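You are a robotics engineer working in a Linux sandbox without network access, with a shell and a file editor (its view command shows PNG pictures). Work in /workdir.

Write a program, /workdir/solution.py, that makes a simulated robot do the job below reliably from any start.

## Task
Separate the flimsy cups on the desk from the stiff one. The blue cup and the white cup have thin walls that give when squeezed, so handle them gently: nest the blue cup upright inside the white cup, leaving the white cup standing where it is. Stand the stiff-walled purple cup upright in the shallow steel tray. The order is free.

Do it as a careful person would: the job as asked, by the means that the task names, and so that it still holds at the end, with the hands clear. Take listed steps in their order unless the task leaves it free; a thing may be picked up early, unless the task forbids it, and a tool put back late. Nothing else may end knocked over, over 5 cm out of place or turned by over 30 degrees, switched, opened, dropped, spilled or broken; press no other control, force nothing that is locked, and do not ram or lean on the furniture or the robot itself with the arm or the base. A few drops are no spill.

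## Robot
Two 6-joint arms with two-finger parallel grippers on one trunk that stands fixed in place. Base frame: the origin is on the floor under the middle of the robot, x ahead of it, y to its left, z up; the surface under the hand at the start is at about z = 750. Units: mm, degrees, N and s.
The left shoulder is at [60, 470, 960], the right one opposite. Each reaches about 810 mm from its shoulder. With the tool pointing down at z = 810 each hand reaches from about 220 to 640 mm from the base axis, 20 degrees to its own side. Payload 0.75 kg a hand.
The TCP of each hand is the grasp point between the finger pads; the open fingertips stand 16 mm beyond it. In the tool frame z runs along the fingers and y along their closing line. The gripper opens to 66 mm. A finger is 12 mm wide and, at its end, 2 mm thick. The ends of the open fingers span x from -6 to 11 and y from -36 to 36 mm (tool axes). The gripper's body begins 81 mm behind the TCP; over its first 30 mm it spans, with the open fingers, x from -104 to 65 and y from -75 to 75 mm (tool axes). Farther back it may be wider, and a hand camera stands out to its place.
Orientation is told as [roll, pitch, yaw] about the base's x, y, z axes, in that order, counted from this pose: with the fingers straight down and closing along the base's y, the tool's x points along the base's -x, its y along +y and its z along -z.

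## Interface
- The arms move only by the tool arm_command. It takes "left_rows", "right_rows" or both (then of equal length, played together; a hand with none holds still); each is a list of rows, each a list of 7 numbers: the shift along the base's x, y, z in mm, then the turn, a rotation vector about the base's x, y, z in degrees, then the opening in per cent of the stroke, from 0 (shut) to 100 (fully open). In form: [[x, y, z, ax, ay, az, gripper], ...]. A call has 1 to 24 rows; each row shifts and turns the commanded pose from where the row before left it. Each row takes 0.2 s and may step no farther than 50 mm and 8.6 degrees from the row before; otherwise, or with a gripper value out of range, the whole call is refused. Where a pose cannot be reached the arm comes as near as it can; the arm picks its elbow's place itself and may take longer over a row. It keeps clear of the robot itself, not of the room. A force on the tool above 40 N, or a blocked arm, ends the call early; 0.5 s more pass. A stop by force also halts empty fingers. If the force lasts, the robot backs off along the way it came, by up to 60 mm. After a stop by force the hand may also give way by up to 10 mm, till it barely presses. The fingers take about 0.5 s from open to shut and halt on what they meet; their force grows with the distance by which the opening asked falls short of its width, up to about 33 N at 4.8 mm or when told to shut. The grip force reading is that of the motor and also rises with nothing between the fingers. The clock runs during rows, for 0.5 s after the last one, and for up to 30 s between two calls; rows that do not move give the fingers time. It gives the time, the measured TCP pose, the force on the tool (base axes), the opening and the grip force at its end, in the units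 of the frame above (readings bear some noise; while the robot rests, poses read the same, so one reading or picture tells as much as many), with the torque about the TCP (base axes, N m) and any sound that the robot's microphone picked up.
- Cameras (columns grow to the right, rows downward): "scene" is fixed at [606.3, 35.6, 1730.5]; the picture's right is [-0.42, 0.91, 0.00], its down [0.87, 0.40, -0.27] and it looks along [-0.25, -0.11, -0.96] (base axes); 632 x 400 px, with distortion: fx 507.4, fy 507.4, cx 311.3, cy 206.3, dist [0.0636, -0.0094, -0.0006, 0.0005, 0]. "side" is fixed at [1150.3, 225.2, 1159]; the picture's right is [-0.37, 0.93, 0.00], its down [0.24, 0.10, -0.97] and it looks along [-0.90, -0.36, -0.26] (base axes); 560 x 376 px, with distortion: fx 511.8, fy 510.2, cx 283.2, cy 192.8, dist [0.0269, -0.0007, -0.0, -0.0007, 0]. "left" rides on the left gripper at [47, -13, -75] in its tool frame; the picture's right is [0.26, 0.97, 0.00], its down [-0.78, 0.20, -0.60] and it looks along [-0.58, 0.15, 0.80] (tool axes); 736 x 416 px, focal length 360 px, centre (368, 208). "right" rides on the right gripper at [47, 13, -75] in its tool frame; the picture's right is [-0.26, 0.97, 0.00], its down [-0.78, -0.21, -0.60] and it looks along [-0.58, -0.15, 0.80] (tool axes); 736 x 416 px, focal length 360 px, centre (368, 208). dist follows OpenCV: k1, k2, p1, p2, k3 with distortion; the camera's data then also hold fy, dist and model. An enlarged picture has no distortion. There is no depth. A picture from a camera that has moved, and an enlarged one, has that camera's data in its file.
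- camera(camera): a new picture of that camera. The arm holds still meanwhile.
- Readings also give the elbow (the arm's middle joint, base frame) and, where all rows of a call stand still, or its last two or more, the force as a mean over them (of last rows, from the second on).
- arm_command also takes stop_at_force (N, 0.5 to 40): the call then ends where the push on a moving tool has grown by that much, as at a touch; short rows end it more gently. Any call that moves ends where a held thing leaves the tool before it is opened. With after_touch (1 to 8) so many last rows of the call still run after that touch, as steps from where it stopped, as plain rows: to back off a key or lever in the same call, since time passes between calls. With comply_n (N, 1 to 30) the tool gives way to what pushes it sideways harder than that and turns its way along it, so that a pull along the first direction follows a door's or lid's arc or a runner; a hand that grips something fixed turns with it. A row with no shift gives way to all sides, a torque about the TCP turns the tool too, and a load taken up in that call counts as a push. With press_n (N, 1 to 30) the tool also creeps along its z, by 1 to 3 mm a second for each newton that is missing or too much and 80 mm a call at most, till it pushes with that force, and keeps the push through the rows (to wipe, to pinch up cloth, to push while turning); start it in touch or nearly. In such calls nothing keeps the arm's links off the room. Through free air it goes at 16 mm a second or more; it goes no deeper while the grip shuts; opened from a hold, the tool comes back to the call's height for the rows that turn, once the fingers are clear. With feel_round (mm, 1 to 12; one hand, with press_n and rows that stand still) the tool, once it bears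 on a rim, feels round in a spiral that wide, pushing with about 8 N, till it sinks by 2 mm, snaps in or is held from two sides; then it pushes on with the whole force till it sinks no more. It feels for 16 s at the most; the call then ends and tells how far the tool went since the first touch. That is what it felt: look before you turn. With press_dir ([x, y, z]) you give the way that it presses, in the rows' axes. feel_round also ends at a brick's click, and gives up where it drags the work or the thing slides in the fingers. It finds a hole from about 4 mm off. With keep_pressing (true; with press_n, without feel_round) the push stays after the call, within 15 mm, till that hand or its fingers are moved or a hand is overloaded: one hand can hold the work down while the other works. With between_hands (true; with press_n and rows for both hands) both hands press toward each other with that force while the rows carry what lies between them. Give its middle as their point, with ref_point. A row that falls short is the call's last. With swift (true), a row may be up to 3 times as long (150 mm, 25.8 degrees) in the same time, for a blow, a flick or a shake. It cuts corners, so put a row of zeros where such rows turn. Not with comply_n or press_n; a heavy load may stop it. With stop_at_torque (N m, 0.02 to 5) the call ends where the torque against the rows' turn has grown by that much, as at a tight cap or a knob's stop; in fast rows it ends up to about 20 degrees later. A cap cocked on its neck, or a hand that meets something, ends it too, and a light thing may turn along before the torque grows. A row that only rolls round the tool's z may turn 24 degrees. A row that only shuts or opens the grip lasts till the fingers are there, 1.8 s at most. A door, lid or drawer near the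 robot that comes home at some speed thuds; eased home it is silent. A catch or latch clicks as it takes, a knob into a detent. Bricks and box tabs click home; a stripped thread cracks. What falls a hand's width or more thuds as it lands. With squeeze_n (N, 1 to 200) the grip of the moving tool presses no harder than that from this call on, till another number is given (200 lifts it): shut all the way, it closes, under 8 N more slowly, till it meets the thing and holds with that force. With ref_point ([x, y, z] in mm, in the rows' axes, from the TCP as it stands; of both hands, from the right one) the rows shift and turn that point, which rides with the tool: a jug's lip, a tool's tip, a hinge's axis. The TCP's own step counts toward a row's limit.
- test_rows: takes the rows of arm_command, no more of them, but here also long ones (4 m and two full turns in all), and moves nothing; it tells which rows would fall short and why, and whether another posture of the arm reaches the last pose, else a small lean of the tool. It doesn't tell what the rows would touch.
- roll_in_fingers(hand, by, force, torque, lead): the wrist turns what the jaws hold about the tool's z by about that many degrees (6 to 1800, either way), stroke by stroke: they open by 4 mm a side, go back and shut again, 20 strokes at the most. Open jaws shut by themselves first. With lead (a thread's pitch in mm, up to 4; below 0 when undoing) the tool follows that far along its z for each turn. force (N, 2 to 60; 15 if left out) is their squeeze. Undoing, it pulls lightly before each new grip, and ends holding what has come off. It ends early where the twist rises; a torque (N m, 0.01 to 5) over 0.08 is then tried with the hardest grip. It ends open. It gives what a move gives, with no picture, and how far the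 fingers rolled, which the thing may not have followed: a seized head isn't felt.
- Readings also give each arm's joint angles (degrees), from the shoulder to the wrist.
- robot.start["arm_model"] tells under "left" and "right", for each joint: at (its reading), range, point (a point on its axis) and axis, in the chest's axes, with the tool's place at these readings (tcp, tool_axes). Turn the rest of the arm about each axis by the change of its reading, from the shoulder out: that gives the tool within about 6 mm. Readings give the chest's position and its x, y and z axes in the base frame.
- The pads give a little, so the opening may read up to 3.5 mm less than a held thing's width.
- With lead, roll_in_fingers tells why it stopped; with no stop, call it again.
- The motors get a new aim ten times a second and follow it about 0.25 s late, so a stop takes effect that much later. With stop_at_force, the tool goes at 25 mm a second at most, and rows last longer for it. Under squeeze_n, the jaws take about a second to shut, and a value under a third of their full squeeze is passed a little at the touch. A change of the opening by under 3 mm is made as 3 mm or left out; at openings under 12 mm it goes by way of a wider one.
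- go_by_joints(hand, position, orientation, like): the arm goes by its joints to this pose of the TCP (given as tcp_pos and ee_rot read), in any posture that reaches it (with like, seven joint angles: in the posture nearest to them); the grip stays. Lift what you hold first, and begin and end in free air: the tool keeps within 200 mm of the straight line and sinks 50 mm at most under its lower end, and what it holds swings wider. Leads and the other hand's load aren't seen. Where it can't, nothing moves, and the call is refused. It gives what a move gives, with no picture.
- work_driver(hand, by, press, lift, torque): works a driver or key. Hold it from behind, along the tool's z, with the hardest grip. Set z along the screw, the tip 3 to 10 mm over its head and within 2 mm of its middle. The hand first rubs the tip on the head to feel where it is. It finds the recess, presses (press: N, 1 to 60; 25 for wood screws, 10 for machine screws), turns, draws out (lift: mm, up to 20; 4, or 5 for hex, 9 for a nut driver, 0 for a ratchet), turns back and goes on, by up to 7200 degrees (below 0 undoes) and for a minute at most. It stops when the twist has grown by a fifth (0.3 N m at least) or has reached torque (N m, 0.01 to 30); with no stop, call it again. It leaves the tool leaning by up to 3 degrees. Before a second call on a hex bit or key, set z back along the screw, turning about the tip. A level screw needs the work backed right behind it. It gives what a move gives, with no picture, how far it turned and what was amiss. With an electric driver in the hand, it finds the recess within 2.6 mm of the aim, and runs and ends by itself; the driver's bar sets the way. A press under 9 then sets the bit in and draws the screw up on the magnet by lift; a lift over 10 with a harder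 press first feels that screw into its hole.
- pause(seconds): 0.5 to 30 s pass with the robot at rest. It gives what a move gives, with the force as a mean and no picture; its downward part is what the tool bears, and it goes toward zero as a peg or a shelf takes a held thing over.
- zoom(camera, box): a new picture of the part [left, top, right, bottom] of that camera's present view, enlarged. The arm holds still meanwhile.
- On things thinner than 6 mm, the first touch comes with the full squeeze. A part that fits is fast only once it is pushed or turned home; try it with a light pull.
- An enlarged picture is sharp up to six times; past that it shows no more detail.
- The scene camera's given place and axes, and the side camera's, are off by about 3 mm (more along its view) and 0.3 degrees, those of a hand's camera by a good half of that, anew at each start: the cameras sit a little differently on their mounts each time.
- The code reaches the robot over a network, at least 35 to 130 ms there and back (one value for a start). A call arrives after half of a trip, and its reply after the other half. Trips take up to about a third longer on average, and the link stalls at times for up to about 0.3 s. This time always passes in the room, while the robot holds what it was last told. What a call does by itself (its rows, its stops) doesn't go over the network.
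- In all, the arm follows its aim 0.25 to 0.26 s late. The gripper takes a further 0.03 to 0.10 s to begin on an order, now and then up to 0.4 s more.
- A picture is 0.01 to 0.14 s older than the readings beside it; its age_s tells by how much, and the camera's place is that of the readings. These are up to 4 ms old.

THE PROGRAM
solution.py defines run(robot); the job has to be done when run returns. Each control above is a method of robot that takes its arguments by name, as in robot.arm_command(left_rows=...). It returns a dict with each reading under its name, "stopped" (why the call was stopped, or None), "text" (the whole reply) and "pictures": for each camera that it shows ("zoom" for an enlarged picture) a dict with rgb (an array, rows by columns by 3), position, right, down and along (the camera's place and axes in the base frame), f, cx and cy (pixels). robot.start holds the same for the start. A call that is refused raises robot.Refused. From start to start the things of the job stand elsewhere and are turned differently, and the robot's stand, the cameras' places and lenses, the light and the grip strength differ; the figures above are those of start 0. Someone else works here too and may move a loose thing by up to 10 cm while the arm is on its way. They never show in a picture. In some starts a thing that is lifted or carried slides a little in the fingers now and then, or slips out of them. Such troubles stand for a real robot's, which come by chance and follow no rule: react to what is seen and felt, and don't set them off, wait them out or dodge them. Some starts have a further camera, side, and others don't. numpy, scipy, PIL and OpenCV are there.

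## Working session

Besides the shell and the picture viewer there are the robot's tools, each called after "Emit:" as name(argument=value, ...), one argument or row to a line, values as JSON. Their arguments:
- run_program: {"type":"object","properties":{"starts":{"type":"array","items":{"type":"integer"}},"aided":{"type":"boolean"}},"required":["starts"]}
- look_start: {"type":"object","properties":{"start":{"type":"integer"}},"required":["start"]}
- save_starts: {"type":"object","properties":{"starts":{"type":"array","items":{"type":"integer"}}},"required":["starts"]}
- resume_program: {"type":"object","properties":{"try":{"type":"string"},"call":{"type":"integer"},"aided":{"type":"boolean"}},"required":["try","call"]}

Start 0 reads:
time: 0.0
left_tcp_pos: [275.6, 91.4, 1068.4]
left_ee_rot: [0.6, 0.3, 0.0]
left_ft_force: [-0.8, -0.4, 0.9]
left_moment: [-0.06, -0.03, 0.01]
left_opening: 65.9
left_grasp_force: 0.0
left_joint angles: [60.4, 16.1, 0.0, 66.9, 0.0, 97.7, 60.3]
left_elbow: [130.0, 348.0, 1232.1]
right_tcp_pos: [363.4, -206.5, 1020.4]
right_ee_rot: [-0.6, 0.7, 0.0]
right_ft_force: [-0.3, -0.2, 0.5]
right_moment: [0.0, 0.0, -0.01]
right_opening: 65.9
right_grasp_force: 0.0
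right_joint angles: [41.0, 9.1, 0.0, 86.0, 0.0, 85.8, 40.9]
right_elbow: [139.9, -400.1, 1247.0]
chest position: [-0.1, 0.2, 960.1]
chest axes: [[1.0, 0.0, 0.0], [0.0, 1.0, 0.0], [0.0, 0.0, 1.0]]
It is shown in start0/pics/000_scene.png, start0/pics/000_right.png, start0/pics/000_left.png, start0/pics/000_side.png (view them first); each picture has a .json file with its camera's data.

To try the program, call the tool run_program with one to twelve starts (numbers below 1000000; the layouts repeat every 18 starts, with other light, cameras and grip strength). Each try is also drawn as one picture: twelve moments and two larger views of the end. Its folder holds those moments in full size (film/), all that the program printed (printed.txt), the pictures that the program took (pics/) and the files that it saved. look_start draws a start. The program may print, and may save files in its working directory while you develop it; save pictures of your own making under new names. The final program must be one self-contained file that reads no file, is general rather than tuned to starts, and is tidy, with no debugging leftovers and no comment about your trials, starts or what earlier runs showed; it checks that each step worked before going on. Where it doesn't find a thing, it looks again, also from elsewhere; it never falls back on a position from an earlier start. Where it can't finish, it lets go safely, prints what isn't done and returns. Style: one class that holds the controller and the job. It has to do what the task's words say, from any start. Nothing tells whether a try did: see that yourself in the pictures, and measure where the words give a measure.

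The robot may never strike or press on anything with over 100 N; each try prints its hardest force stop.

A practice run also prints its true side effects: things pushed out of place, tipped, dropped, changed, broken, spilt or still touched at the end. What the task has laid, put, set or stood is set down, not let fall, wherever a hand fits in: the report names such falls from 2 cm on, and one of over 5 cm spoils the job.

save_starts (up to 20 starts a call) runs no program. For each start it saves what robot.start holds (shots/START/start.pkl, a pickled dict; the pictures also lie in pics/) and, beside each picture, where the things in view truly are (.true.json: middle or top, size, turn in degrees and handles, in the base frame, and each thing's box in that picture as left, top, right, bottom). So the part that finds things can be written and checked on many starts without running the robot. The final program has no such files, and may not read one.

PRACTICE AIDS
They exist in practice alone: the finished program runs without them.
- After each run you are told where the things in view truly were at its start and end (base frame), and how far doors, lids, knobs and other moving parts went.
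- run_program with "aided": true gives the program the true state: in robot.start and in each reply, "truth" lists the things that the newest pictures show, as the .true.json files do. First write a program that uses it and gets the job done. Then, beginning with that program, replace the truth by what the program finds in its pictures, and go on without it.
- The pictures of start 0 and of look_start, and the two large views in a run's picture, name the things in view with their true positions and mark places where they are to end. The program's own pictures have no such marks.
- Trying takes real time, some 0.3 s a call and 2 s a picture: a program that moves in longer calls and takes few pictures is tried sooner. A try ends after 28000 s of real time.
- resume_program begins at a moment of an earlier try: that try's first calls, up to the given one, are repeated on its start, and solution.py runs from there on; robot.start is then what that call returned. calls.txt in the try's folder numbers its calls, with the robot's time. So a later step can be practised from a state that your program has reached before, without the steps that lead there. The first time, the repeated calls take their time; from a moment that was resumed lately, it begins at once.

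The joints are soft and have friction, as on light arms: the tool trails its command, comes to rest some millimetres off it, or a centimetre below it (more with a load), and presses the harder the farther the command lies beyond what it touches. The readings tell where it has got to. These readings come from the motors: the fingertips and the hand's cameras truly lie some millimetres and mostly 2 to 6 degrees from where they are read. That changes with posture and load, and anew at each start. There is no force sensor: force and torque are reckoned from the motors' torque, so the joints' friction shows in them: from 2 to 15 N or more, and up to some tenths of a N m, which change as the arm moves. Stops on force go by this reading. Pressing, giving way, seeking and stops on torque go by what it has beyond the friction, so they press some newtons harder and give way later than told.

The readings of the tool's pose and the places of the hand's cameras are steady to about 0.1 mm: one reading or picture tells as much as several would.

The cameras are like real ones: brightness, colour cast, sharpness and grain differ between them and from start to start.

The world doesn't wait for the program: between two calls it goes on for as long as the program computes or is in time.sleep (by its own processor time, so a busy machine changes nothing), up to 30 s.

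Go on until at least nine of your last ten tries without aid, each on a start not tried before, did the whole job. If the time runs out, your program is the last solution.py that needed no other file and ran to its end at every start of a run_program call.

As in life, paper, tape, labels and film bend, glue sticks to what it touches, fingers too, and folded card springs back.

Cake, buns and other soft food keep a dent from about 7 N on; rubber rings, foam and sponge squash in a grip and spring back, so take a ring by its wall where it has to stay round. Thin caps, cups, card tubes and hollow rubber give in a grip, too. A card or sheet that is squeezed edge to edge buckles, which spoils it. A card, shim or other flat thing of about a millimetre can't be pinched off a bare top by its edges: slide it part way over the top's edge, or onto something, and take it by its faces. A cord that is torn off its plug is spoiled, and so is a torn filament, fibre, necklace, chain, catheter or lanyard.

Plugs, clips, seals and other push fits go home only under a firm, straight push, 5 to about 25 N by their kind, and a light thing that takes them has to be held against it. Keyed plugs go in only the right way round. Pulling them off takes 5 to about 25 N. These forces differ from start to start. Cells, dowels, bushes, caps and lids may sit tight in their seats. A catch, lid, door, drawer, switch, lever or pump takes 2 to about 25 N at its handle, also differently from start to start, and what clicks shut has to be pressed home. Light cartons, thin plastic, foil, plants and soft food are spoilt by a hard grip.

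```bash
cd /workdir; ls -laR . | head -50; for f in start0/pics/*.json; do echo $f; cat $f; echo; done; nproc; python3 -c "import cv2, scipy, numpy, sys; print(cv2.__version__, scipy.__version__, numpy.__version__, sys.version)"
```

```text
.:
total 16
drwxr-xr-x  4 agent agent 4096 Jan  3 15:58 .
drwxr-xr-x 22 root  root  4096 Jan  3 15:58 ..
drwxr-xr-x  2 agent agent 4096 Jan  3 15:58 pics
drwxr-xr-x  3 agent agent 4096 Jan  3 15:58 start0

./pics:
total 8
drwxr-xr-x 2 agent agent 4096 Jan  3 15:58 .
drwxr-xr-x 4 agent agent 4096 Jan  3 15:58 ..

./start0:
total 12
drwxr-xr-x 3 agent agent 4096 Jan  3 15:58 .
drwxr-xr-x 4 agent agent 4096 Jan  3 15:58 ..
drwxr-xr-x 2 agent agent 4096 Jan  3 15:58 pics

./start0/pics:
total 1480
drwxr-xr-x 2 agent agent   4096 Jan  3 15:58 .
drwxr-xr-x 3 agent agent   4096 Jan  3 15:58 ..
-rw-r--r-- 1 agent agent    194 Jan  1  1970 000_left.json
-rw-r--r-- 1 agent agent 438510 Jan  1  1970 000_left.png
-rw-r--r-- 1 agent agent    195 Jan  1  1970 000_right.json
-rw-r--r-- 1 agent agent 365440 Jan  1  1970 000_right.png
-rw-r--r-- 1 agent agent    272 Jan  1  1970 000_scene.json
-rw-r--r-- 1 agent agent 386099 Jan  1  1970 000_scene.png
-rw-r--r-- 1 agent agent    274 Jan  1  1970 000_side.json
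-rw-r--r-- 1 agent agent 288131 Jan  1  1970 000_side.png
start0/pics/000_left.json
{"position": [229.0, 77.8, 1143.4], "right": [-0.2564, 0.9665, 0.013], "down": [0.7787, 0.1985, 0.5952], "along": [0.5727, 0.1628, -0.8035], "f": 360.0, "cx": 368.0, "cy": 208.0, "age_s": 0.031}
start0/pics/000_right.json
{"position": [317.5, -192.6, 1097.4], "right": [0.255, 0.9668, -0.0121], "down": [0.7825, -0.199, 0.5899], "along": [0.5679, -0.16, -0.8074], "f": 360.0, "cx": 368.0, "cy": 208.0, "age_s": 0.035}
start0/pics/000_scene.json
{"position": [606.3, 35.6, 1730.5], "right": [-0.4194, 0.9078, 0.0], "down": [0.874, 0.4038, -0.2703], "along": [-0.2454, -0.1134, -0.9628], "f": 507.4, "cx": 311.3, "cy": 206.3, "fy": 507.4, "dist": [0.0636, -0.0094, -0.0006, 0.0005, 0], "model": "radial", "age_s": 0.05}
start0/pics/000_side.json
{"position": [1150.3, 225.2, 1159.0], "right": [-0.3714, 0.9285, 0.0], "down": [0.2406, 0.0963, -0.9658], "along": [-0.8967, -0.3588, -0.2592], "f": 511.8, "cx": 283.2, "cy": 192.8, "fy": 510.2, "dist": [0.0269, -0.0007, -0.0, -0.0007, 0], "model": "radial", "age_s": 0.098}
2
4.12.0 1.16.1 2.3.5 3.13.15 (main, Aug  5 2026, 12:25:43) [GCC 15.3.0]
```

View /workdir/start0/pics/000_scene.png

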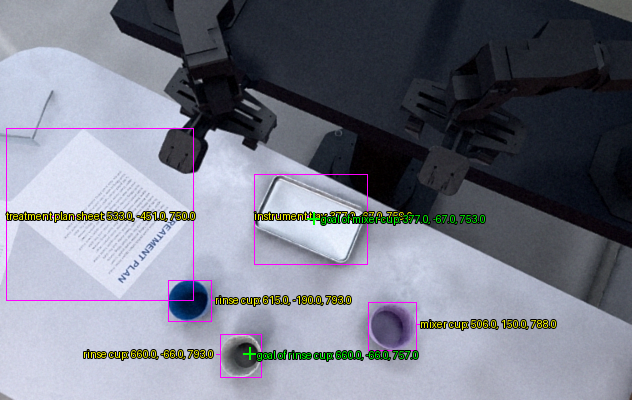

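View /workdir/start0/pics/000_right.png

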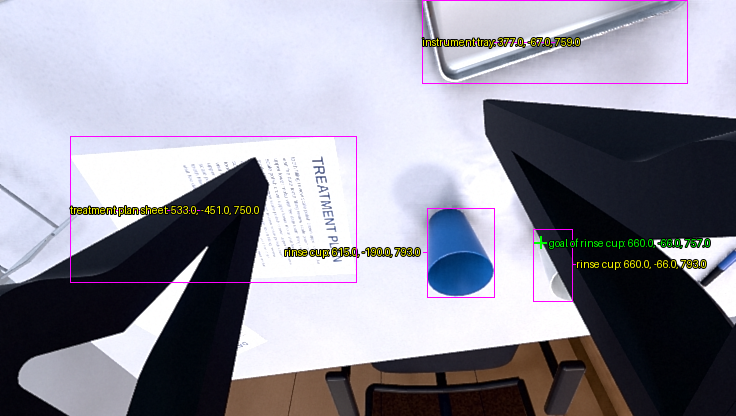

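View /workdir/start0/pics/000_left.png

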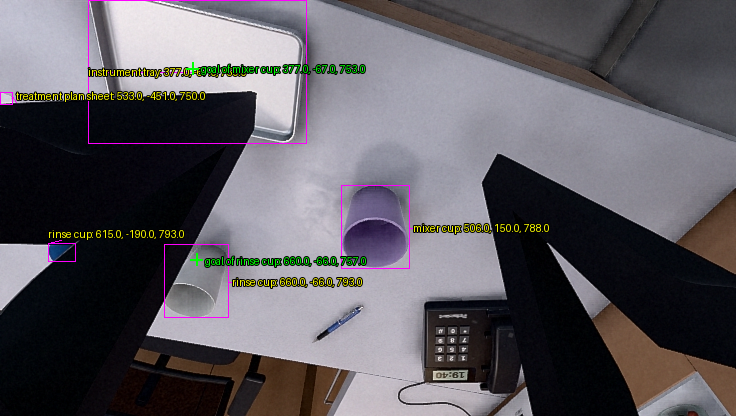

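View /workdir/start0/pics/000_side.png

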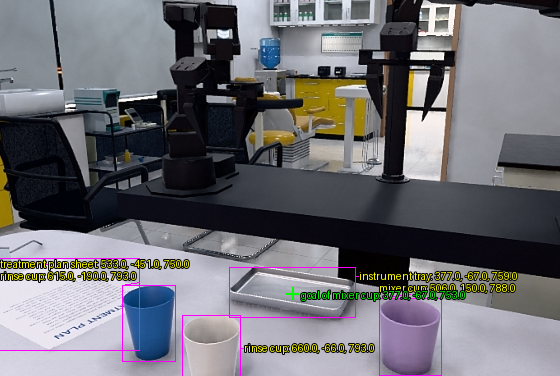

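Emit:
save_starts(
  starts=[0,1,2,3,4,5,6,7,8,9,10,11,12,13,14,15,16,17],
)

```text
shots/0: start.pkl, pics/000_scene.true.json, pics/000_right.true.json, pics/000_left.true.json, pics/000_side.true.json
shots/1: start.pkl, pics/000_scene.true.json, pics/000_right.true.json, pics/000_left.true.json, pics/000_side.true.json
shots/2: start.pkl, pics/000_scene.true.json, pics/000_right.true.json, pics/000_left.true.json, pics/000_side.true.json
shots/3: start.pkl, pics/000_scene.true.json, pics/000_right.true.json, pics/000_left.true.json, pics/000_side.true.json
shots/4: start.pkl, pics/000_scene.true.json, pics/000_right.true.json, pics/000_left.true.json, pics/000_side.true.json
shots/5: start.pkl, pics/000_scene.true.json, pics/000_right.true.json, pics/000_left.true.json, pics/000_side.true.json
shots/6: start.pkl, pics/000_scene.true.json, pics/000_right.true.json, pics/000_left.true.json, pics/000_side.true.json
shots/7: start.pkl, pics/000_scene.true.json, pics/000_right.true.json, pics/000_left.true.json, pics/000_side.true.json
shots/8: start.pkl, pics/000_scene.true.json, pics/000_right.true.json, pics/000_left.true.json, pics/000_side.true.json
shots/9: start.pkl, pics/000_scene.true.json, pics/000_right.true.json, pics/000_left.true.json, pics/000_side.true.json
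shots/10: start.pkl, pics/000_scene.true.json, pics/000_right.true.json, pics/000_left.true.json, pics/000_side.true.json
shots/11: start.pkl, pics/000_scene.true.json, pics/000_right.true.json, pics/000_left.true.json, pics/000_side.true.json
shots/12: start.pkl, pics/000_scene.true.json, pics/000_right.true.json, pics/000_left.true.json, pics/000_side.true.json
shots/13: start.pkl, pics/000_scene.true.json, pics/000_right.true.json, pics/000_left.true.json, pics/000_side.true.json
shots/14: start.pkl, pics/000_scene.true.json, pics/000_right.true.json, pics/000_left.true.json, pics/000_side.true.json
shots/15: start.pkl, pics/000_scene.true.json, pics/000_right.true.json, pics/000_left.true.json, pics/000_side.true.json
shots/16: start.pkl, pics/000_scene.true.json, pics/000_right.true.json, pics/000_left.true.json, pics/000_side.true.json
shots/17: start.pkl, pics/000_scene.true.json, pics/000_right.true.json, pics/000_left.true.json, pics/000_side.true.json
```

```bash
cd /workdir; ls -R shots/0; cat shots/0/pics/*.true.json; python3 -c "
import pickle
s=pickle.load(open('shots/0/start.pkl','rb'))
for k,v in s.items():
    if k=='pictures':
        for c,p in v.items(): print(c,{a:(b if a!='rgb' else b.shape) for a,b in p.items()})
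    else: print(k,repr(v))
"
```

```text
shots/0:
pics
start.pkl

shots/0/pics:
000_left.json
000_left.png
000_left.true.json
000_right.json
000_right.png
000_right.true.json
000_scene.json
000_scene.png
000_scene.true.json
000_side.json
000_side.png
000_side.true.json
{"time_s": 0.0, "things": [{"name": "rinse cup", "centre": [615.0, -190.0, 793.0], "size": [70.0, 67.0, 85.0], "yaw": -94.0, "tilt": 0, "foot_top_z": [750.0, 835.0], "box": [48, 243, 75, 261]}, {"name": "rinse cup", "centre": [660.0, -66.0, 793.0], "size": [70.0, 67.0, 85.0], "yaw": -11.0, "tilt": 0, "foot_top_z": [750.0, 835.0], "box": [164, 244, 228, 317]}, {"name": "mixer cup", "centre": [506.0, 150.0, 788.0], "size": [80.0, 76.0, 75.0], "yaw": -122.0, "tilt": 0, "foot_top_z": [750.0, 825.0], "box": [341, 185, 409, 268]}, {"name": "instrument tray", "top": [377.0, -67.0, 753.0], "size": [180.0, 100.0], "yaw": 92.0}, {"name": "instrument tray", "centre": [377.0, -67.0, 759.0], "size": [200.0, 120.0, 18.0], "yaw": 92.0, "tilt": 0, "foot_top_z": [750.0, 768.0], "box": [88, 0, 306, 143]}, {"name": "treatment plan sheet", "centre": [533.0, -451.0, 750.0], "corners": [[667.0, -329.0, 751.0], [462.0, -283.0, 750.0], [398.0, -573.0, 750.0], [603.0, -618.0, 751.0]], "top_z": 752.0, "own_corners": [[398.0, -573.0, 750.0], [603.0, -618.0, 751.0], [667.0, -329.0, 751.0], [462.0, -283.0, 750.0]], "lies_open": 1.0, "box": [0, 92, 12, 104]}]}{"time_s": 0.0, "things": [{"name": "rinse cup", "centre": [615.0, -190.0, 793.0], "size": [70.0, 67.0, 85.0], "yaw": -94.0, "tilt": 0, "foot_top_z": [750.0, 835.0], "box": [427, 208, 494, 297]}, {"name": "rinse cup", "centre": [660.0, -66.0, 793.0], "size": [70.0, 67.0, 85.0], "yaw": -11.0, "tilt": 0, "foot_top_z": [750.0, 835.0], "box": [533, 229, 572, 301]}, {"name": "mixer cup",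 "centre": [506.0, 150.0, 788.0], "size": [80.0, 76.0, 75.0], "yaw": -122.0, "tilt": 0, "foot_top_z": [750.0, 825.0]}, {"name": "instrument tray", "top": [377.0, -67.0, 753.0], "size": [180.0, 100.0], "yaw": 92.0}, {"name": "instrument tray", "centre": [377.0, -67.0, 759.0], "size": [200.0, 120.0, 18.0], "yaw": 92.0, "tilt": 0, "foot_top_z": [750.0, 768.0], "box": [422, 0, 687, 83]}, {"name": "treatment plan sheet", "centre": [533.0, -451.0, 750.0], "corners": [[667.0, -329.0, 751.0], [462.0, -283.0, 750.0], [398.0, -573.0, 750.0], [603.0, -618.0, 751.0]], "top_z": 752.0, "own_corners": [[398.0, -573.0, 750.0], [603.0, -618.0, 751.0], [667.0, -329.0, 751.0], [462.0, -283.0, 750.0]], "lies_open": 1.0, "box": [70, 136, 356, 282]}]}{"time_s": 0.0, "things": [{"name": "rinse cup", "centre": [615.0, -190.0, 793.0], "size": [70.0, 67.0, 85.0], "yaw": -94.0, "tilt": 0, "foot_top_z": [750.0, 835.0], "box": [168, 280, 211, 321]}, {"name": "rinse cup", "centre": [660.0, -66.0, 793.0], "size": [70.0, 67.0, 85.0], "yaw": -11.0, "tilt": 0, "foot_top_z": [750.0, 835.0], "box": [220, 334, 261, 377]}, {"name": "mixer cup", "centre": [506.0, 150.0, 788.0], "size": [80.0, 76.0, 75.0], "yaw": -122.0, "tilt": 0, "foot_top_z": [750.0, 825.0], "box": [368, 302, 416, 350]}, {"name": "instrument tray", "top": [377.0, -67.0, 753.0], "size": [180.0, 100.0], "yaw": 92.0}, {"name": "instrument tray", "centre": [377.0, -67.0, 759.0], "size": [200.0, 120.0, 18.0], "yaw": 92.0, "tilt": 0, "foot_top_z": [750.0, 768.0], "box": [254, 174, 367, 264]}, {"name": "treatment plan sheet", "centre": [533.0, -451.0, 750.0], "corners": [[667.0, -329.0, 751.0], [462.0, -283.0, 750.0], [398.0, -573.0, 750.0], [603.0, -618.0, 751.0]], "top_z": 752.0, "own_corners": [[398.0, -573.0, 750.0], [603.0, -618.0, 751.0], [667.0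, -329.0, 751.0], [462.0, -283.0, 750.0]], "lies_open": 1.0, "box": [6, 128, 193, 300]}]}{"time_s": 0.0, "things": [{"name": "rinse cup", "centre": [615.0, -190.0, 793.0], "size": [70.0, 67.0, 85.0], "yaw": -94.0, "tilt": 0, "foot_top_z": [750.0, 835.0], "box": [122, 285, 175, 361]}, {"name": "rinse cup", "centre": [660.0, -66.0, 793.0], "size": [70.0, 67.0, 85.0], "yaw": -11.0, "tilt": 0, "foot_top_z": [750.0, 835.0], "box": [182, 315, 240, 387]}, {"name": "mixer cup", "centre": [506.0, 150.0, 788.0], "size": [80.0, 76.0, 75.0], "yaw": -122.0, "tilt": 0, "foot_top_z": [750.0, 825.0], "box": [379, 298, 441, 375]}, {"name": "instrument tray", "top": [377.0, -67.0, 753.0], "size": [180.0, 100.0], "yaw": 92.0}, {"name": "instrument tray", "centre": [377.0, -67.0, 759.0], "size": [200.0, 120.0, 18.0], "yaw": 92.0, "tilt": 0, "foot_top_z": [750.0, 768.0], "box": [229, 267, 355, 317]}, {"name": "treatment plan sheet", "centre": [533.0, -451.0, 750.0], "corners": [[667.0, -329.0, 751.0], [462.0, -283.0, 750.0], [398.0, -573.0, 750.0], [603.0, -618.0, 751.0]], "top_z": 752.0, "own_corners": [[398.0, -573.0, 750.0], [603.0, -618.0, 751.0], [667.0, -329.0, 751.0], [462.0, -283.0, 750.0]], "lies_open": 1.0, "box": [-9, 258, 139, 350]}]}stopped None
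text 'time: 0.0\nleft_tcp_pos: [275.6, 91.4, 1068.4]\nleft_ee_rot: [0.6, 0.3, 0.0]\nleft_ft_force: [-0.8, -0.4, 0.9]\nleft_moment: [-0.06, -0.03, 0.01]\nleft_opening: 65.9\nleft_grasp_force: 0.0\nleft_joint angles: [60.4, 16.1, 0.0, 66.9, 0.0, 97.7, 60.3]\nleft_elbow: [130.0, 348.0, 1232.1]\nright_tcp_pos: [363.4, -206.5, 1020.4]\nright_ee_rot: [-0.6, 0.7, 0.0]\nright_ft_force: [-0.3, -0.2, 0.5]\nright_moment: [0.0, 0.0, -0.01]\nright_opening: 65.9\nright_grasp_force: 0.0\nright_joint angles: [41.0, 9.1, 0.0, 86.0, 0.0, 85.8, 40.9]\nright_elbow: [139.9, -400.1, 1247.0]\nchest position: [-0.1, 0.2, 960.1]\nchest axes: [[1.0, 0.0, 0.0], [0.0, 1.0, 0.0], [0.0, 0.0, 1.0]]'
time 0.0
left_tcp_pos [275.6, 91.4, 1068.4]
left_ee_rot [0.6, 0.3, 0.0]
left_ft_force [-0.8, -0.4, 0.9]
left_moment [-0.06, -0.03, 0.01]
left_opening 65.9
left_grasp_force 0.0
left_joint angles [60.4, 16.1, 0.0, 66.9, 0.0, 97.7, 60.3]
left_elbow [130.0, 348.0, 1232.1]
right_tcp_pos [363.4, -206.5, 1020.4]
right_ee_rot [-0.6, 0.7, 0.0]
right_ft_force [-0.3, -0.2, 0.5]
right_moment [0.0, 0.0, -0.01]
right_opening 65.9
right_grasp_force 0.0
right_joint angles [41.0, 9.1, 0.0, 86.0, 0.0, 85.8, 40.9]
right_elbow [139.9, -400.1, 1247.0]
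chest position [-0.1, 0.2, 960.1]
chest axes [[1.0, 0.0, 0.0], [0.0, 1.0, 0.0], [0.0, 0.0, 1.0]]
scene {'position': array([ 606.3,   35.6, 1730.5]), 'right': array([-0.4194,  0.9078,  0.    ]), 'down': array([ 0.874 ,  0.4038, -0.2703]), 'along': array([-0.2454, -0.1134, -0.9628]), 'f': 507.4, 'cx': 311.3, 'cy': 206.3, 'fy': 507.4, 'dist': array([ 0.0636, -0.0094, -0.0006,  0.0005,  0.    ]), 'model': 'radial', 'age_s': 0.05, 'rgb': (400, 632, 3)}
right {'position': array([ 317.5, -192.6, 1097.4]), 'right': array([ 0.255 ,  0.9668, -0.0121]), 'down': array([ 0.7825, -0.199 ,  0.5899]), 'along': array([ 0.5679, -0.16  , -0.8074]), 'f': 360.0, 'cx': 368.0, 'cy': 208.0, 'age_s': 0.035, 'rgb': (416, 736, 3)}
left {'position': array([ 229. ,   77.8, 1143.4]), 'right': array([-0.2564,  0.9665,  0.013 ]), 'down': array([0.7787, 0.1985, 0.5952]), 'along': array([ 0.5727,  0.1628, -0.8035]), 'f': 360.0, 'cx': 368.0, 'cy': 208.0, 'age_s': 0.031, 'rgb': (416, 736, 3)}
side {'position': array([1150.3,  225.2, 1159. ]), 'right': array([-0.3714,  0.9285,  0.    ]), 'down': array([ 0.2406,  0.0963, -0.9658]), 'along': array([-0.8967, -0.3588, -0.2592]), 'f': 511.8, 'cx': 283.2, 'cy': 192.8, 'fy': 510.2, 'dist': array([ 0.0269, -0.0007, -0.    , -0.0007,  0.    ]), 'model': 'radial', 'age_s': 0.098, 'rgb': (376, 560, 3)}
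arm_model {'left': {'at': [60.35, 16.13, 0.0, 66.9, 0.0, 97.72, 60.31], 'range': [[-175.0, 175.0], [-104.0, 70.0], [0.0, 0.0], [2.0, 178.0], [-175.0, 175.0], [-105.0, 126.0], [-175.0, 175.0]], 'point': [[60.0, 470.0, -48.0], [60.0, 470.0, 0.0], [60.0, 470.0, 0.0], [129.5, 347.9, 271.7], [227.7, 175.3, 295.9], [276.8, 89.1, 308.1], [276.2, 90.3, 203.4]], 'axis': [[0.0, 0.0, -1.0], [0.8691, 0.4947, 0.0], [0.0, 0.0, 0.0], [0.8691, 0.4947, 0.0], [-0.491, 0.8626, -0.1214], [0.8691, 0.4947, 0.0], [0.0064, -0.0112, 0.9999]], 'slides': [False, False, False, False, False, False, False], 'tcp': [275.6, 91.3, 108.4], 'tool_axes': [[-1.0, 0.0, 0.0056], [0.0, 0.9999, 0.0112], [-0.0056, 0.0112, -0.9999]]}, 'right': {'at': [40.96, 9.12, 0.0, 85.98, 0.01, 85.82, 40.89], 'range': [[-175.0, 175.0], [-104.0, 70.0], [0.0, 0.0], [2.0, 178.0], [-175.0, 175.0], [-105.0, 126.0], [-175.0, 175.0]], 'point': [[60.0, -470.0, -48.1], [60.0, -470.0, 0.0], [60.0, -470.0, 0.0], [140.3, -400.3, 286.8], [290.7, -269.7, 269.0], [365.9, -204.4, 260.1], [364.6, -205.5, 155.4]], 'axis': [[0.0, 0.0, 1.0], [-0.6556, 0.7551, 0.0], [0.0, 0.0, 0.0], [-0.6556, 0.7551, 0.0], [0.7521, 0.653, -0.0889], [-0.6556, 0.7551, 0.0002], [-0.0123, -0.0104, -0.9999]], 'slides': [False, False, False, False, False, False, False], 'tcp': [363.6, -206.5, 60.4], 'tool_axes': [[-0.9999, -0.0004, 0.0115], [-0.0005, 0.9999, -0.0104], [-0.0115, -0.0104, -0.9999]]}}
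```

```bash
cd /workdir; python3 -c "
import pickle,json,glob,numpy as np,cv2
for i in range(18):
    s=pickle.load(open(f'shots/{i}/start.pkl','rb'))
    th={}
    t=json.load(open(f'shots/{i}/pics/000_scene.true.json'))
    print(i,list(s['pictures']),s['left_tcp_pos'],s['right_tcp_pos'],s['chest position'],s['chest axes'], s['pictures']['scene']['position'],s['pictures']['scene']['rgb'].shape,s['pictures']['scene']['f'], s['pictures']['side']['position'] if 'side' in s['pictures'] else None)
    for x in t['things']:
        if 'top' in x: continue
        print('    ',x['name'],x['centre'],x.get('size'),x.get('yaw'),x.get('foot_top_z'),x.get('box'))
def mont(cam,ids,name,cols=3):
    ims=[]
    for i in ids:
        s=pickle.load(open(f'shots/{i}/start.pkl','rb'))
        if cam not in s['pictures']: continue
        im=s['pictures'][cam]['rgb'][:,:,::-1].copy()
        c=np.zeros((440,740 if cam in('left','right') else 660,3),np.uint8); h=min(440,im.shape[0]);w=min(c.shape[1],im.shape[1]); c[:h,:w]=im[:h,:w]
        cv2.putText(c,str(i),(5,25),0,0.9,(0,255,255),2)
        ims.append(c)
    while len(ims)%cols: ims.append(ims[0]*0)
    cv2.imwrite(name,np.vstack([np.hstack(ims[j:j+cols]) for j in range(0,len(ims),cols)]))
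mont('scene',range(9),'pics/m_scene0.png');mont('scene',range(9,18),'pics/m_scene1.png')
"
```

```text
0 ['scene', 'right', 'left', 'side'] [275.6, 91.4, 1068.4] [363.4, -206.5, 1020.4] [-0.1, 0.2, 960.1] [[1.0, 0.0, 0.0], [0.0, 1.0, 0.0], [0.0, 0.0, 1.0]] [ 606.3   35.6 1730.5] (400, 632, 3) 507.4 [1150.3  225.2 1159. ]
     rinse cup [615.0, -190.0, 793.0] [70.0, 67.0, 85.0] -94.0 [750.0, 835.0] [168, 280, 211, 321]
     rinse cup [660.0, -66.0, 793.0] [70.0, 67.0, 85.0] -11.0 [750.0, 835.0] [220, 334, 261, 377]
     mixer cup [506.0, 150.0, 788.0] [80.0, 76.0, 75.0] -122.0 [750.0, 825.0] [368, 302, 416, 350]
     instrument tray [377.0, -67.0, 759.0] [200.0, 120.0, 18.0] 92.0 [750.0, 768.0] [254, 174, 367, 264]
     treatment plan sheet [533.0, -451.0, 750.0] None None None [6, 128, 193, 300]
1 ['scene', 'right', 'left', 'side'] [262.2, 125.4, 1104.5] [324.7, -141.1, 1047.0] [0.1, -0.0, 959.9] [[1.0, 0.0, 0.0], [0.0, 1.0, 0.0], [0.0, 0.0, 1.0]] [ 365.    93.7 1689.8] (400, 632, 3) 539.5 [ 804.5  523.6 1141.9]
     rinse cup [487.0, -184.0, 793.0] [70.0, 67.0, 85.0] -101.0 [750.0, 835.0] [164, 148, 210, 193]
     rinse cup [503.0, -33.0, 793.0] [70.0, 67.0, 85.0] 30.0 [750.0, 835.0] [181, 237, 226, 281]
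     mixer cup [549.0, 83.0, 788.0] [80.0, 76.0, 75.0] -4.0 [750.0, 825.0] [170, 313, 225, 367]
     instrument tray [358.0, 65.0, 759.0] [200.0, 120.0, 18.0] 95.0 [750.0, 768.0] [257, 225, 353, 358]
2 ['scene', 'right', 'left', 'side'] [269.7, 107.1, 1087.5] [347.8, -233.0, 1061.9] [0.0, 0.0, 960.1] [[1.0, 0.0, 0.0], [0.0, 1.0, 0.0], [0.0, 0.0, 1.0]] [ 534.   189.7 1701.7] (400, 632, 3) 405.3 [1057.5  330.6 1106.4]
     rinse cup [477.0, -280.0, 793.0] [70.0, 67.0, 85.0] -115.0 [750.0, 835.0] [222, 144, 253, 182]
     rinse cup [566.0, -113.0, 793.0] [70.0, 67.0, 85.0] 23.0 [750.0, 835.0] [217, 219, 250, 254]
     mixer cup [552.0, 179.0, 788.0] [80.0, 76.0, 75.0] 161.0 [750.0, 825.0] [283, 334, 323, 377]
     instrument tray [382.0, 37.0, 759.0] [200.0, 120.0, 18.0] -88.0 [750.0, 768.0] [296, 215, 382, 309]
3 ['scene', 'right', 'left', 'side'] [339.7, 100.8, 1019.8] [309.9, -172.1, 1100.2] [-0.1, 0.0, 960.0] [[1.0, 0.0, 0.0], [0.0, 1.0, 0.0], [0.0, 0.0, 1.0]] [ 624.5  -47.2 1662.9] (400, 632, 3) 445.4 [ 732.8 -622.2 1206.2]
     rinse cup [446.0, -144.0, 793.0] [70.0, 67.0, 85.0] 85.0 [750.0, 835.0] [231, 243, 268, 281]
     rinse cup [580.0, -59.0, 793.0] [70.0, 67.0, 85.0] 80.0 [750.0, 835.0] [281, 310, 320, 351]
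     mixer cup [559.0, 100.0, 788.0] [80.0, 76.0, 75.0] -107.0 [750.0, 825.0] [363, 290, 408, 335]
     instrument tray [357.0, 59.0, 759.0] [200.0, 120.0, 18.0] 81.0 [750.0, 768.0] [301, 189, 397, 250]
4 ['scene', 'right', 'left', 'side'] [368.7, 198.9, 1020.3] [341.7, -91.8, 1020.3] [-0.1, 0.0, 960.0] [[1.0, 0.0, 0.0], [0.0, 1.0, 0.0], [0.0, 0.0, 1.0]] [ 533.   172.9 1721.3] (400, 632, 3) 430.2 [ 876.6 -531.3 1154.6]
     rinse cup [469.0, -115.0, 793.0] [70.0, 67.0, 85.0] 21.0 [750.0, 835.0] [227, 184, 260, 219]
     rinse cup [631.0, 109.0, 793.0] [70.0, 67.0, 85.0] 11.0 [750.0, 835.0] [234, 316, 269, 353]
     mixer cup [526.0, 254.0, 788.0] [80.0, 76.0, 75.0] 159.0 [750.0, 825.0] [320, 334, 361, 378]
     instrument tray [427.0, 76.0, 759.0] [200.0, 120.0, 18.0] -84.0 [750.0, 768.0] [269, 212, 367, 308]
     desk phone zero key [702.0, 366.0, 781.0] None None None None
5 ['scene', 'right', 'left', 'side'] [326.4, 138.5, 1021.5] [308.3, -174.7, 1097.6] [0.2, 0.0, 960.0] [[1.0, 0.0, 0.0], [0.0, 1.0, 0.0], [0.0, 0.0, 1.0]] [ 574.5  -59.2 1756.3] (400, 632, 3) 334.9 [ 484.5 -703.5 1282. ]
     rinse cup [609.0, -150.0, 793.0] [70.0, 67.0, 85.0] 35.0 [750.0, 835.0] [277, 273, 302, 300]
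     rinse cup [716.0, -148.0, 793.0] [70.0, 67.0, 85.0] -15.0 [750.0, 835.0] [297, 308, 323, 336]
     mixer cup [655.0, 247.0, 788.0] [80.0, 76.0, 75.0] 6.0 [750.0, 825.0] [403, 214, 437, 243]
     instrument tray [572.0, 7.0, 759.0] [200.0, 120.0, 18.0] -21.0 [750.0, 768.0] [307, 210, 356, 283]
6 ['scene', 'right', 'left', 'side'] [316.9, 158.7, 1092.7] [330.5, -715.5, 1076.2] [-0.1, -0.1, 960.1] [[1.0, 0.0, 0.0], [0.0, 1.0, 0.0], [0.0, 0.0, 1.0]] [ 189.  -291.6 1914.1] (400, 632, 3) 539.5 [-270.7  473.  1146. ]
     rinse cup [673.0, -156.0, 793.0] [70.0, 67.0, 85.0] 163.0 [750.0, 835.0] [427, 213, 463, 252]
     rinse cup [519.0, -176.0, 793.0] [70.0, 67.0, 85.0] -83.0 [750.0, 835.0] [382, 263, 417, 301]
     mixer cup [514.0, 263.0, 788.0] [80.0, 76.0, 75.0] -102.0 [750.0, 825.0] [251, 125, 285, 168]
     instrument tray [357.0, 90.0, 759.0] [200.0, 120.0, 18.0] -76.0 [750.0, 768.0] [212, 201, 310, 289]
     safety glasses [531.0, -721.0, 770.0] [144.0, 127.0, 40.0] 114.0 [749.0, 790.0] None
7 ['scene', 'right', 'left', 'side'] [338.2, 103.5, 1020.2] [327.9, -132.0, 1021.2] [-0.0, -0.0, 960.2] [[1.0, 0.0, 0.0], [0.0, 1.0, 0.0], [0.0, 0.0, 1.0]] [ 484.8 -148.9 1709.3] (400, 632, 3) 445.4 [ 993.9 -457.1 1176.1]
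     rinse cup [445.0, -240.0, 793.0] [70.0, 67.0, 85.0] -2.0 [750.0, 835.0] [254, 321, 291, 361]
     rinse cup [626.0, -52.0, 793.0] [70.0, 67.0, 85.0] -147.0 [750.0, 835.0] [377, 262, 415, 299]
     mixer cup [561.0, 153.0, 788.0] [80.0, 76.0, 75.0] -143.0 [750.0, 825.0] [376, 155, 417, 198]
     instrument tray [361.0, 49.0, 759.0] [200.0, 120.0, 18.0] 165.0 [750.0, 768.0] [238, 148, 340, 240]
8 ['scene', 'right', 'left', 'side'] [321.6, 148.0, 1021.4] [313.8, -164.5, 1084.6] [0.1, 0.1, 960.0] [[1.0, 0.0, 0.0], [0.0, 1.0, 0.0], [0.0, 0.0, 1.0]] [ 518.8   11.1 1760.9] (400, 632, 3) 335.3 [ 848.5 -634.2 1239. ]
     rinse cup [451.0, -209.0, 793.0] [70.0, 67.0, 85.0] -42.0 [750.0, 835.0] [269, 178, 293, 203]
     rinse cup [675.0, -163.0, 793.0] [70.0, 67.0, 85.0] -95.0 [750.0, 835.0] [214, 239, 243, 265]
     mixer cup [561.0, 223.0, 788.0] [80.0, 76.0, 75.0] -28.0 [750.0, 825.0] [335, 321, 365, 356]
     instrument tray [512.0, 79.0, 759.0] [200.0, 120.0, 18.0] 179.0 [750.0, 768.0] [291, 247, 366, 320]
9 ['scene', 'right', 'left', 'side'] [299.9, 292.5, 1150.6] [396.1, -607.8, 1008.9] [-0.0, -0.1, 960.0] [[1.0, -0.0004, 0.0], [0.0004, 1.0, 0.0], [0.0, 0.0, 1.0]] [ 486.1 -109.6 1937.9] (400, 632, 3) 539.5 [1013.1  557.7 1337.5]
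     rinse cup [560.0, 18.0, 793.0] [70.0, 67.0, 85.0] 7.0 [750.0, 835.0] [358, 291, 394, 327]
     rinse cup [576.0, 162.0, 793.0] [70.0, 67.0, 85.0] 3.0 [750.0, 835.0] [395, 233, 430, 267]
     mixer cup [412.0, 391.0, 788.0] [80.0, 76.0, 75.0] -175.0 [750.0, 825.0] [368, 109, 406, 152]
     safety glasses [508.0, -632.0, 770.0] [144.0, 127.0, 40.0] 113.0 [749.0, 790.0] None
     treatment plan sheet [587.0, -363.0, 750.0] None None None [290, 397, 320, 412]
     instrument tray [351.0, 142.0, 759.0] [200.0, 120.0, 18.0] 85.0 [750.0, 768.0] [266, 170, 354, 268]
10 ['scene', 'right', 'left', 'side'] [339.7, 101.1, 1019.7] [358.9, -214.6, 1021.2] [0.2, -0.1, 960.0] [[1.0, 0.0, 0.0], [0.0, 1.0, 0.0], [0.0, 0.0, 1.0]] [ 491.6 -116.  2063.5] (400, 632, 3) 539.5 [ 893.6  466.1 1225.8]
     rinse cup [599.0, -180.0, 793.0] [70.0, 67.0, 85.0] -79.0 [750.0, 835.0] [320, 306, 351, 338]
     rinse cup [611.0, -73.0, 793.0] [70.0, 67.0, 85.0] 109.0 [750.0, 835.0] [351, 269, 382, 300]
     mixer cup [571.0, 81.0, 788.0] [80.0, 76.0, 75.0] 33.0 [750.0, 825.0] [371, 201, 407, 236]
     instrument tray [413.0, -37.0, 759.0] [200.0, 120.0, 18.0] 106.0 [750.0, 768.0] [268, 180, 339, 271]
11 ['scene', 'right', 'left', 'side'] [323.4, 144.8, 1051.9] [314.9, -163.2, 1105.0] [-0.0, 0.1, 960.2] [[1.0, 0.0, 0.0], [0.0, 1.0, 0.0], [0.0, 0.0, 1.0]] [ 730.4  -12.1 1735. ] (400, 632, 3) 426.5 [1170.2  318.4 1127.3]
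     rinse cup [684.0, -175.0, 793.0] [70.0, 67.0, 85.0] -109.0 [750.0, 835.0] [217, 321, 252, 358]
     rinse cup [431.0, -122.0, 793.0] [70.0, 67.0, 85.0] 157.0 [750.0, 835.0] [265, 210, 296, 246]
     mixer cup [606.0, 145.0, 788.0] [80.0, 76.0, 75.0] -47.0 [750.0, 825.0] [374, 303, 415, 343]
     instrument tray [380.0, 82.0, 759.0] [200.0, 120.0, 18.0] -90.0 [750.0, 768.0] [327, 198, 413, 255]
12 ['scene', 'right', 'left', 'side'] [312.1, 278.5, 1133.4] [379.4, -643.4, 1008.0] [0.0, 0.0, 960.0] [[1.0, -0.0001, 0.0], [0.0001, 1.0, 0.0], [0.0, 0.0, 1.0]] [ 756.1  -47.9 1902.2] (400, 632, 3) 482.0 [1284.3 -563.2 1267. ]
     rinse cup [628.0, -115.0, 793.0] [70.0, 67.0, 85.0] 119.0 [750.0, 835.0] [279, 255, 310, 286]
     rinse cup [671.0, 122.0, 793.0] [70.0, 67.0, 85.0] -122.0 [750.0, 835.0] [382, 294, 414, 327]
     mixer cup [621.0, 321.0, 788.0] [80.0, 76.0, 75.0] -64.0 [750.0, 825.0] [465, 287, 510, 325]
     safety glasses [491.0, -703.0, 770.0] [144.0, 127.0, 40.0] 107.0 [749.0, 790.0] [38, 151, 101, 205]
     treatment plan sheet [597.0, -443.0, 750.0] None None None [90, 177, 240, 303]
     instrument tray [433.0, 270.0, 759.0] [200.0, 120.0, 18.0] -105.0 [750.0, 768.0] [420, 188, 516, 265]
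13 ['scene', 'right', 'left', 'side'] [315.6, 161.7, 1068.1] [325.7, -138.5, 1021.9] [-0.0, -0.1, 960.1] [[1.0, 0.0003, 0.0], [-0.0003, 1.0, 0.0], [0.0, 0.0, 1.0]] [ 676.6   49.3 1721.5] (400, 632, 3) 479.2 [ 940.1  612.2 1153.1]
     rinse cup [500.0, -169.0, 793.0] [70.0, 67.0, 85.0] -109.0 [750.0, 835.0] [219, 179, 255, 218]
     rinse cup [616.0, -199.0, 793.0] [70.0, 67.0, 85.0] 80.0 [750.0, 835.0] [180, 229, 220, 266]
     mixer cup [645.0, 230.0, 788.0] [80.0, 76.0, 75.0] -127.0 [750.0, 825.0] [386, 323, 434, 370]
     instrument tray [452.0, 71.0, 759.0] [200.0, 120.0, 18.0] 109.0 [750.0, 768.0] [310, 195, 409, 256]
14 ['scene', 'right', 'left', 'side'] [273.5, 97.6, 1090.4] [302.8, -184.5, 1127.8] [0.0, -0.1, 960.1] [[1.0, 0.0, 0.0], [0.0, 1.0, 0.0], [0.0, 0.0, 1.0]] [ 273.8 -145.1 1764.8] (400, 632, 3) 539.5 [ 601.5 -734.  1219.5]
     rinse cup [628.0, -171.0, 793.0] [70.0, 67.0, 85.0] -115.0 [750.0, 835.0] [449, 196, 495, 238]
     rinse cup [521.0, -154.0, 793.0] [70.0, 67.0, 85.0] -114.0 [750.0, 835.0] [402, 229, 444, 268]
     mixer cup [411.0, 229.0, 788.0] [80.0, 76.0, 75.0] -114.0 [750.0, 825.0] [213, 120, 257, 164]
     instrument tray [383.0, -8.0, 759.0] [200.0, 120.0, 18.0] -88.0 [750.0, 768.0] [252, 189, 366, 296]
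15 ['scene', 'right', 'left', 'side'] [306.2, 177.6, 1091.6] [333.8, -708.2, 1009.8] [-0.0, -0.1, 959.8] [[1.0, -0.0003, 0.0], [0.0003, 1.0, 0.0], [0.0, 0.0, 1.0]] [  88.9 -231.  1848. ] (400, 632, 3) 470.8 [ 945.5  476.6 1227.6]
     rinse cup [616.0, -134.0, 793.0] [70.0, 67.0, 85.0] -177.0 [750.0, 835.0] [250, 139, 279, 177]
     rinse cup [608.0, -30.0, 793.0] [70.0, 67.0, 85.0] -64.0 [750.0, 835.0] [206, 143, 236, 181]
     mixer cup [598.0, 145.0, 788.0] [80.0, 76.0, 75.0] -90.0 [750.0, 825.0] [131, 149, 171, 190]
     safety glasses [493.0, -688.0, 770.0] [144.0, 127.0, 40.0] 111.0 [749.0, 790.0] [456, 170, 528, 238]
     instrument tray [422.0, 87.0, 759.0] [200.0, 120.0, 18.0] -142.0 [750.0, 768.0] [131, 199, 217, 289]
16 ['scene', 'right', 'left', 'side'] [342.2, 90.3, 1020.5] [311.7, -169.6, 1110.0] [0.1, -0.1, 959.9] [[1.0, -0.0004, 0.0], [0.0004, 1.0, 0.0], [0.0, 0.0, 1.0]] [ 662.   162.9 1672.7] (400, 632, 3) 426.0 [ 770.2 -665.6 1254.4]
     rinse cup [435.0, -236.0, 793.0] [70.0, 67.0, 85.0] 135.0 [750.0, 835.0] [237, 172, 269, 211]
     rinse cup [651.0, -112.0, 793.0] [70.0, 67.0, 85.0] 48.0 [750.0, 835.0] [197, 276, 234, 314]
     mixer cup [574.0, 147.0, 788.0] [80.0, 76.0, 75.0] 25.0 [750.0, 825.0] [315, 339, 359, 385]
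     instrument tray [380.0, -66.0, 759.0] [200.0, 120.0, 18.0] 88.0 [750.0, 768.0] [279, 188, 372, 277]
17 ['scene', 'right', 'left', 'side'] [275.1, 93.2, 1058.8] [323.6, -143.5, 1021.5] [0.2, 0.1, 960.0] [[1.0, -0.0001, 0.0], [0.0001, 1.0, 0.0], [0.0, 0.0, 1.0]] [ 532.8 -198.2 1764.1] (400, 632, 3) 460.5 [1126.   364.1 1161.3]
     rinse cup [497.0, -181.0, 793.0] [70.0, 67.0, 85.0] 129.0 [750.0, 835.0] [276, 292, 311, 329]
     rinse cup [657.0, -216.0, 793.0] [70.0, 67.0, 85.0] 82.0 [750.0, 835.0] [354, 323, 391, 362]
     mixer cup [629.0, 135.0, 788.0] [80.0, 76.0, 75.0] -155.0 [750.0, 825.0] [360, 153, 399, 195]
     instrument tray [386.0, 93.0, 759.0] [200.0, 120.0, 18.0] -157.0 [750.0, 768.0] [220, 147, 315, 215]
```

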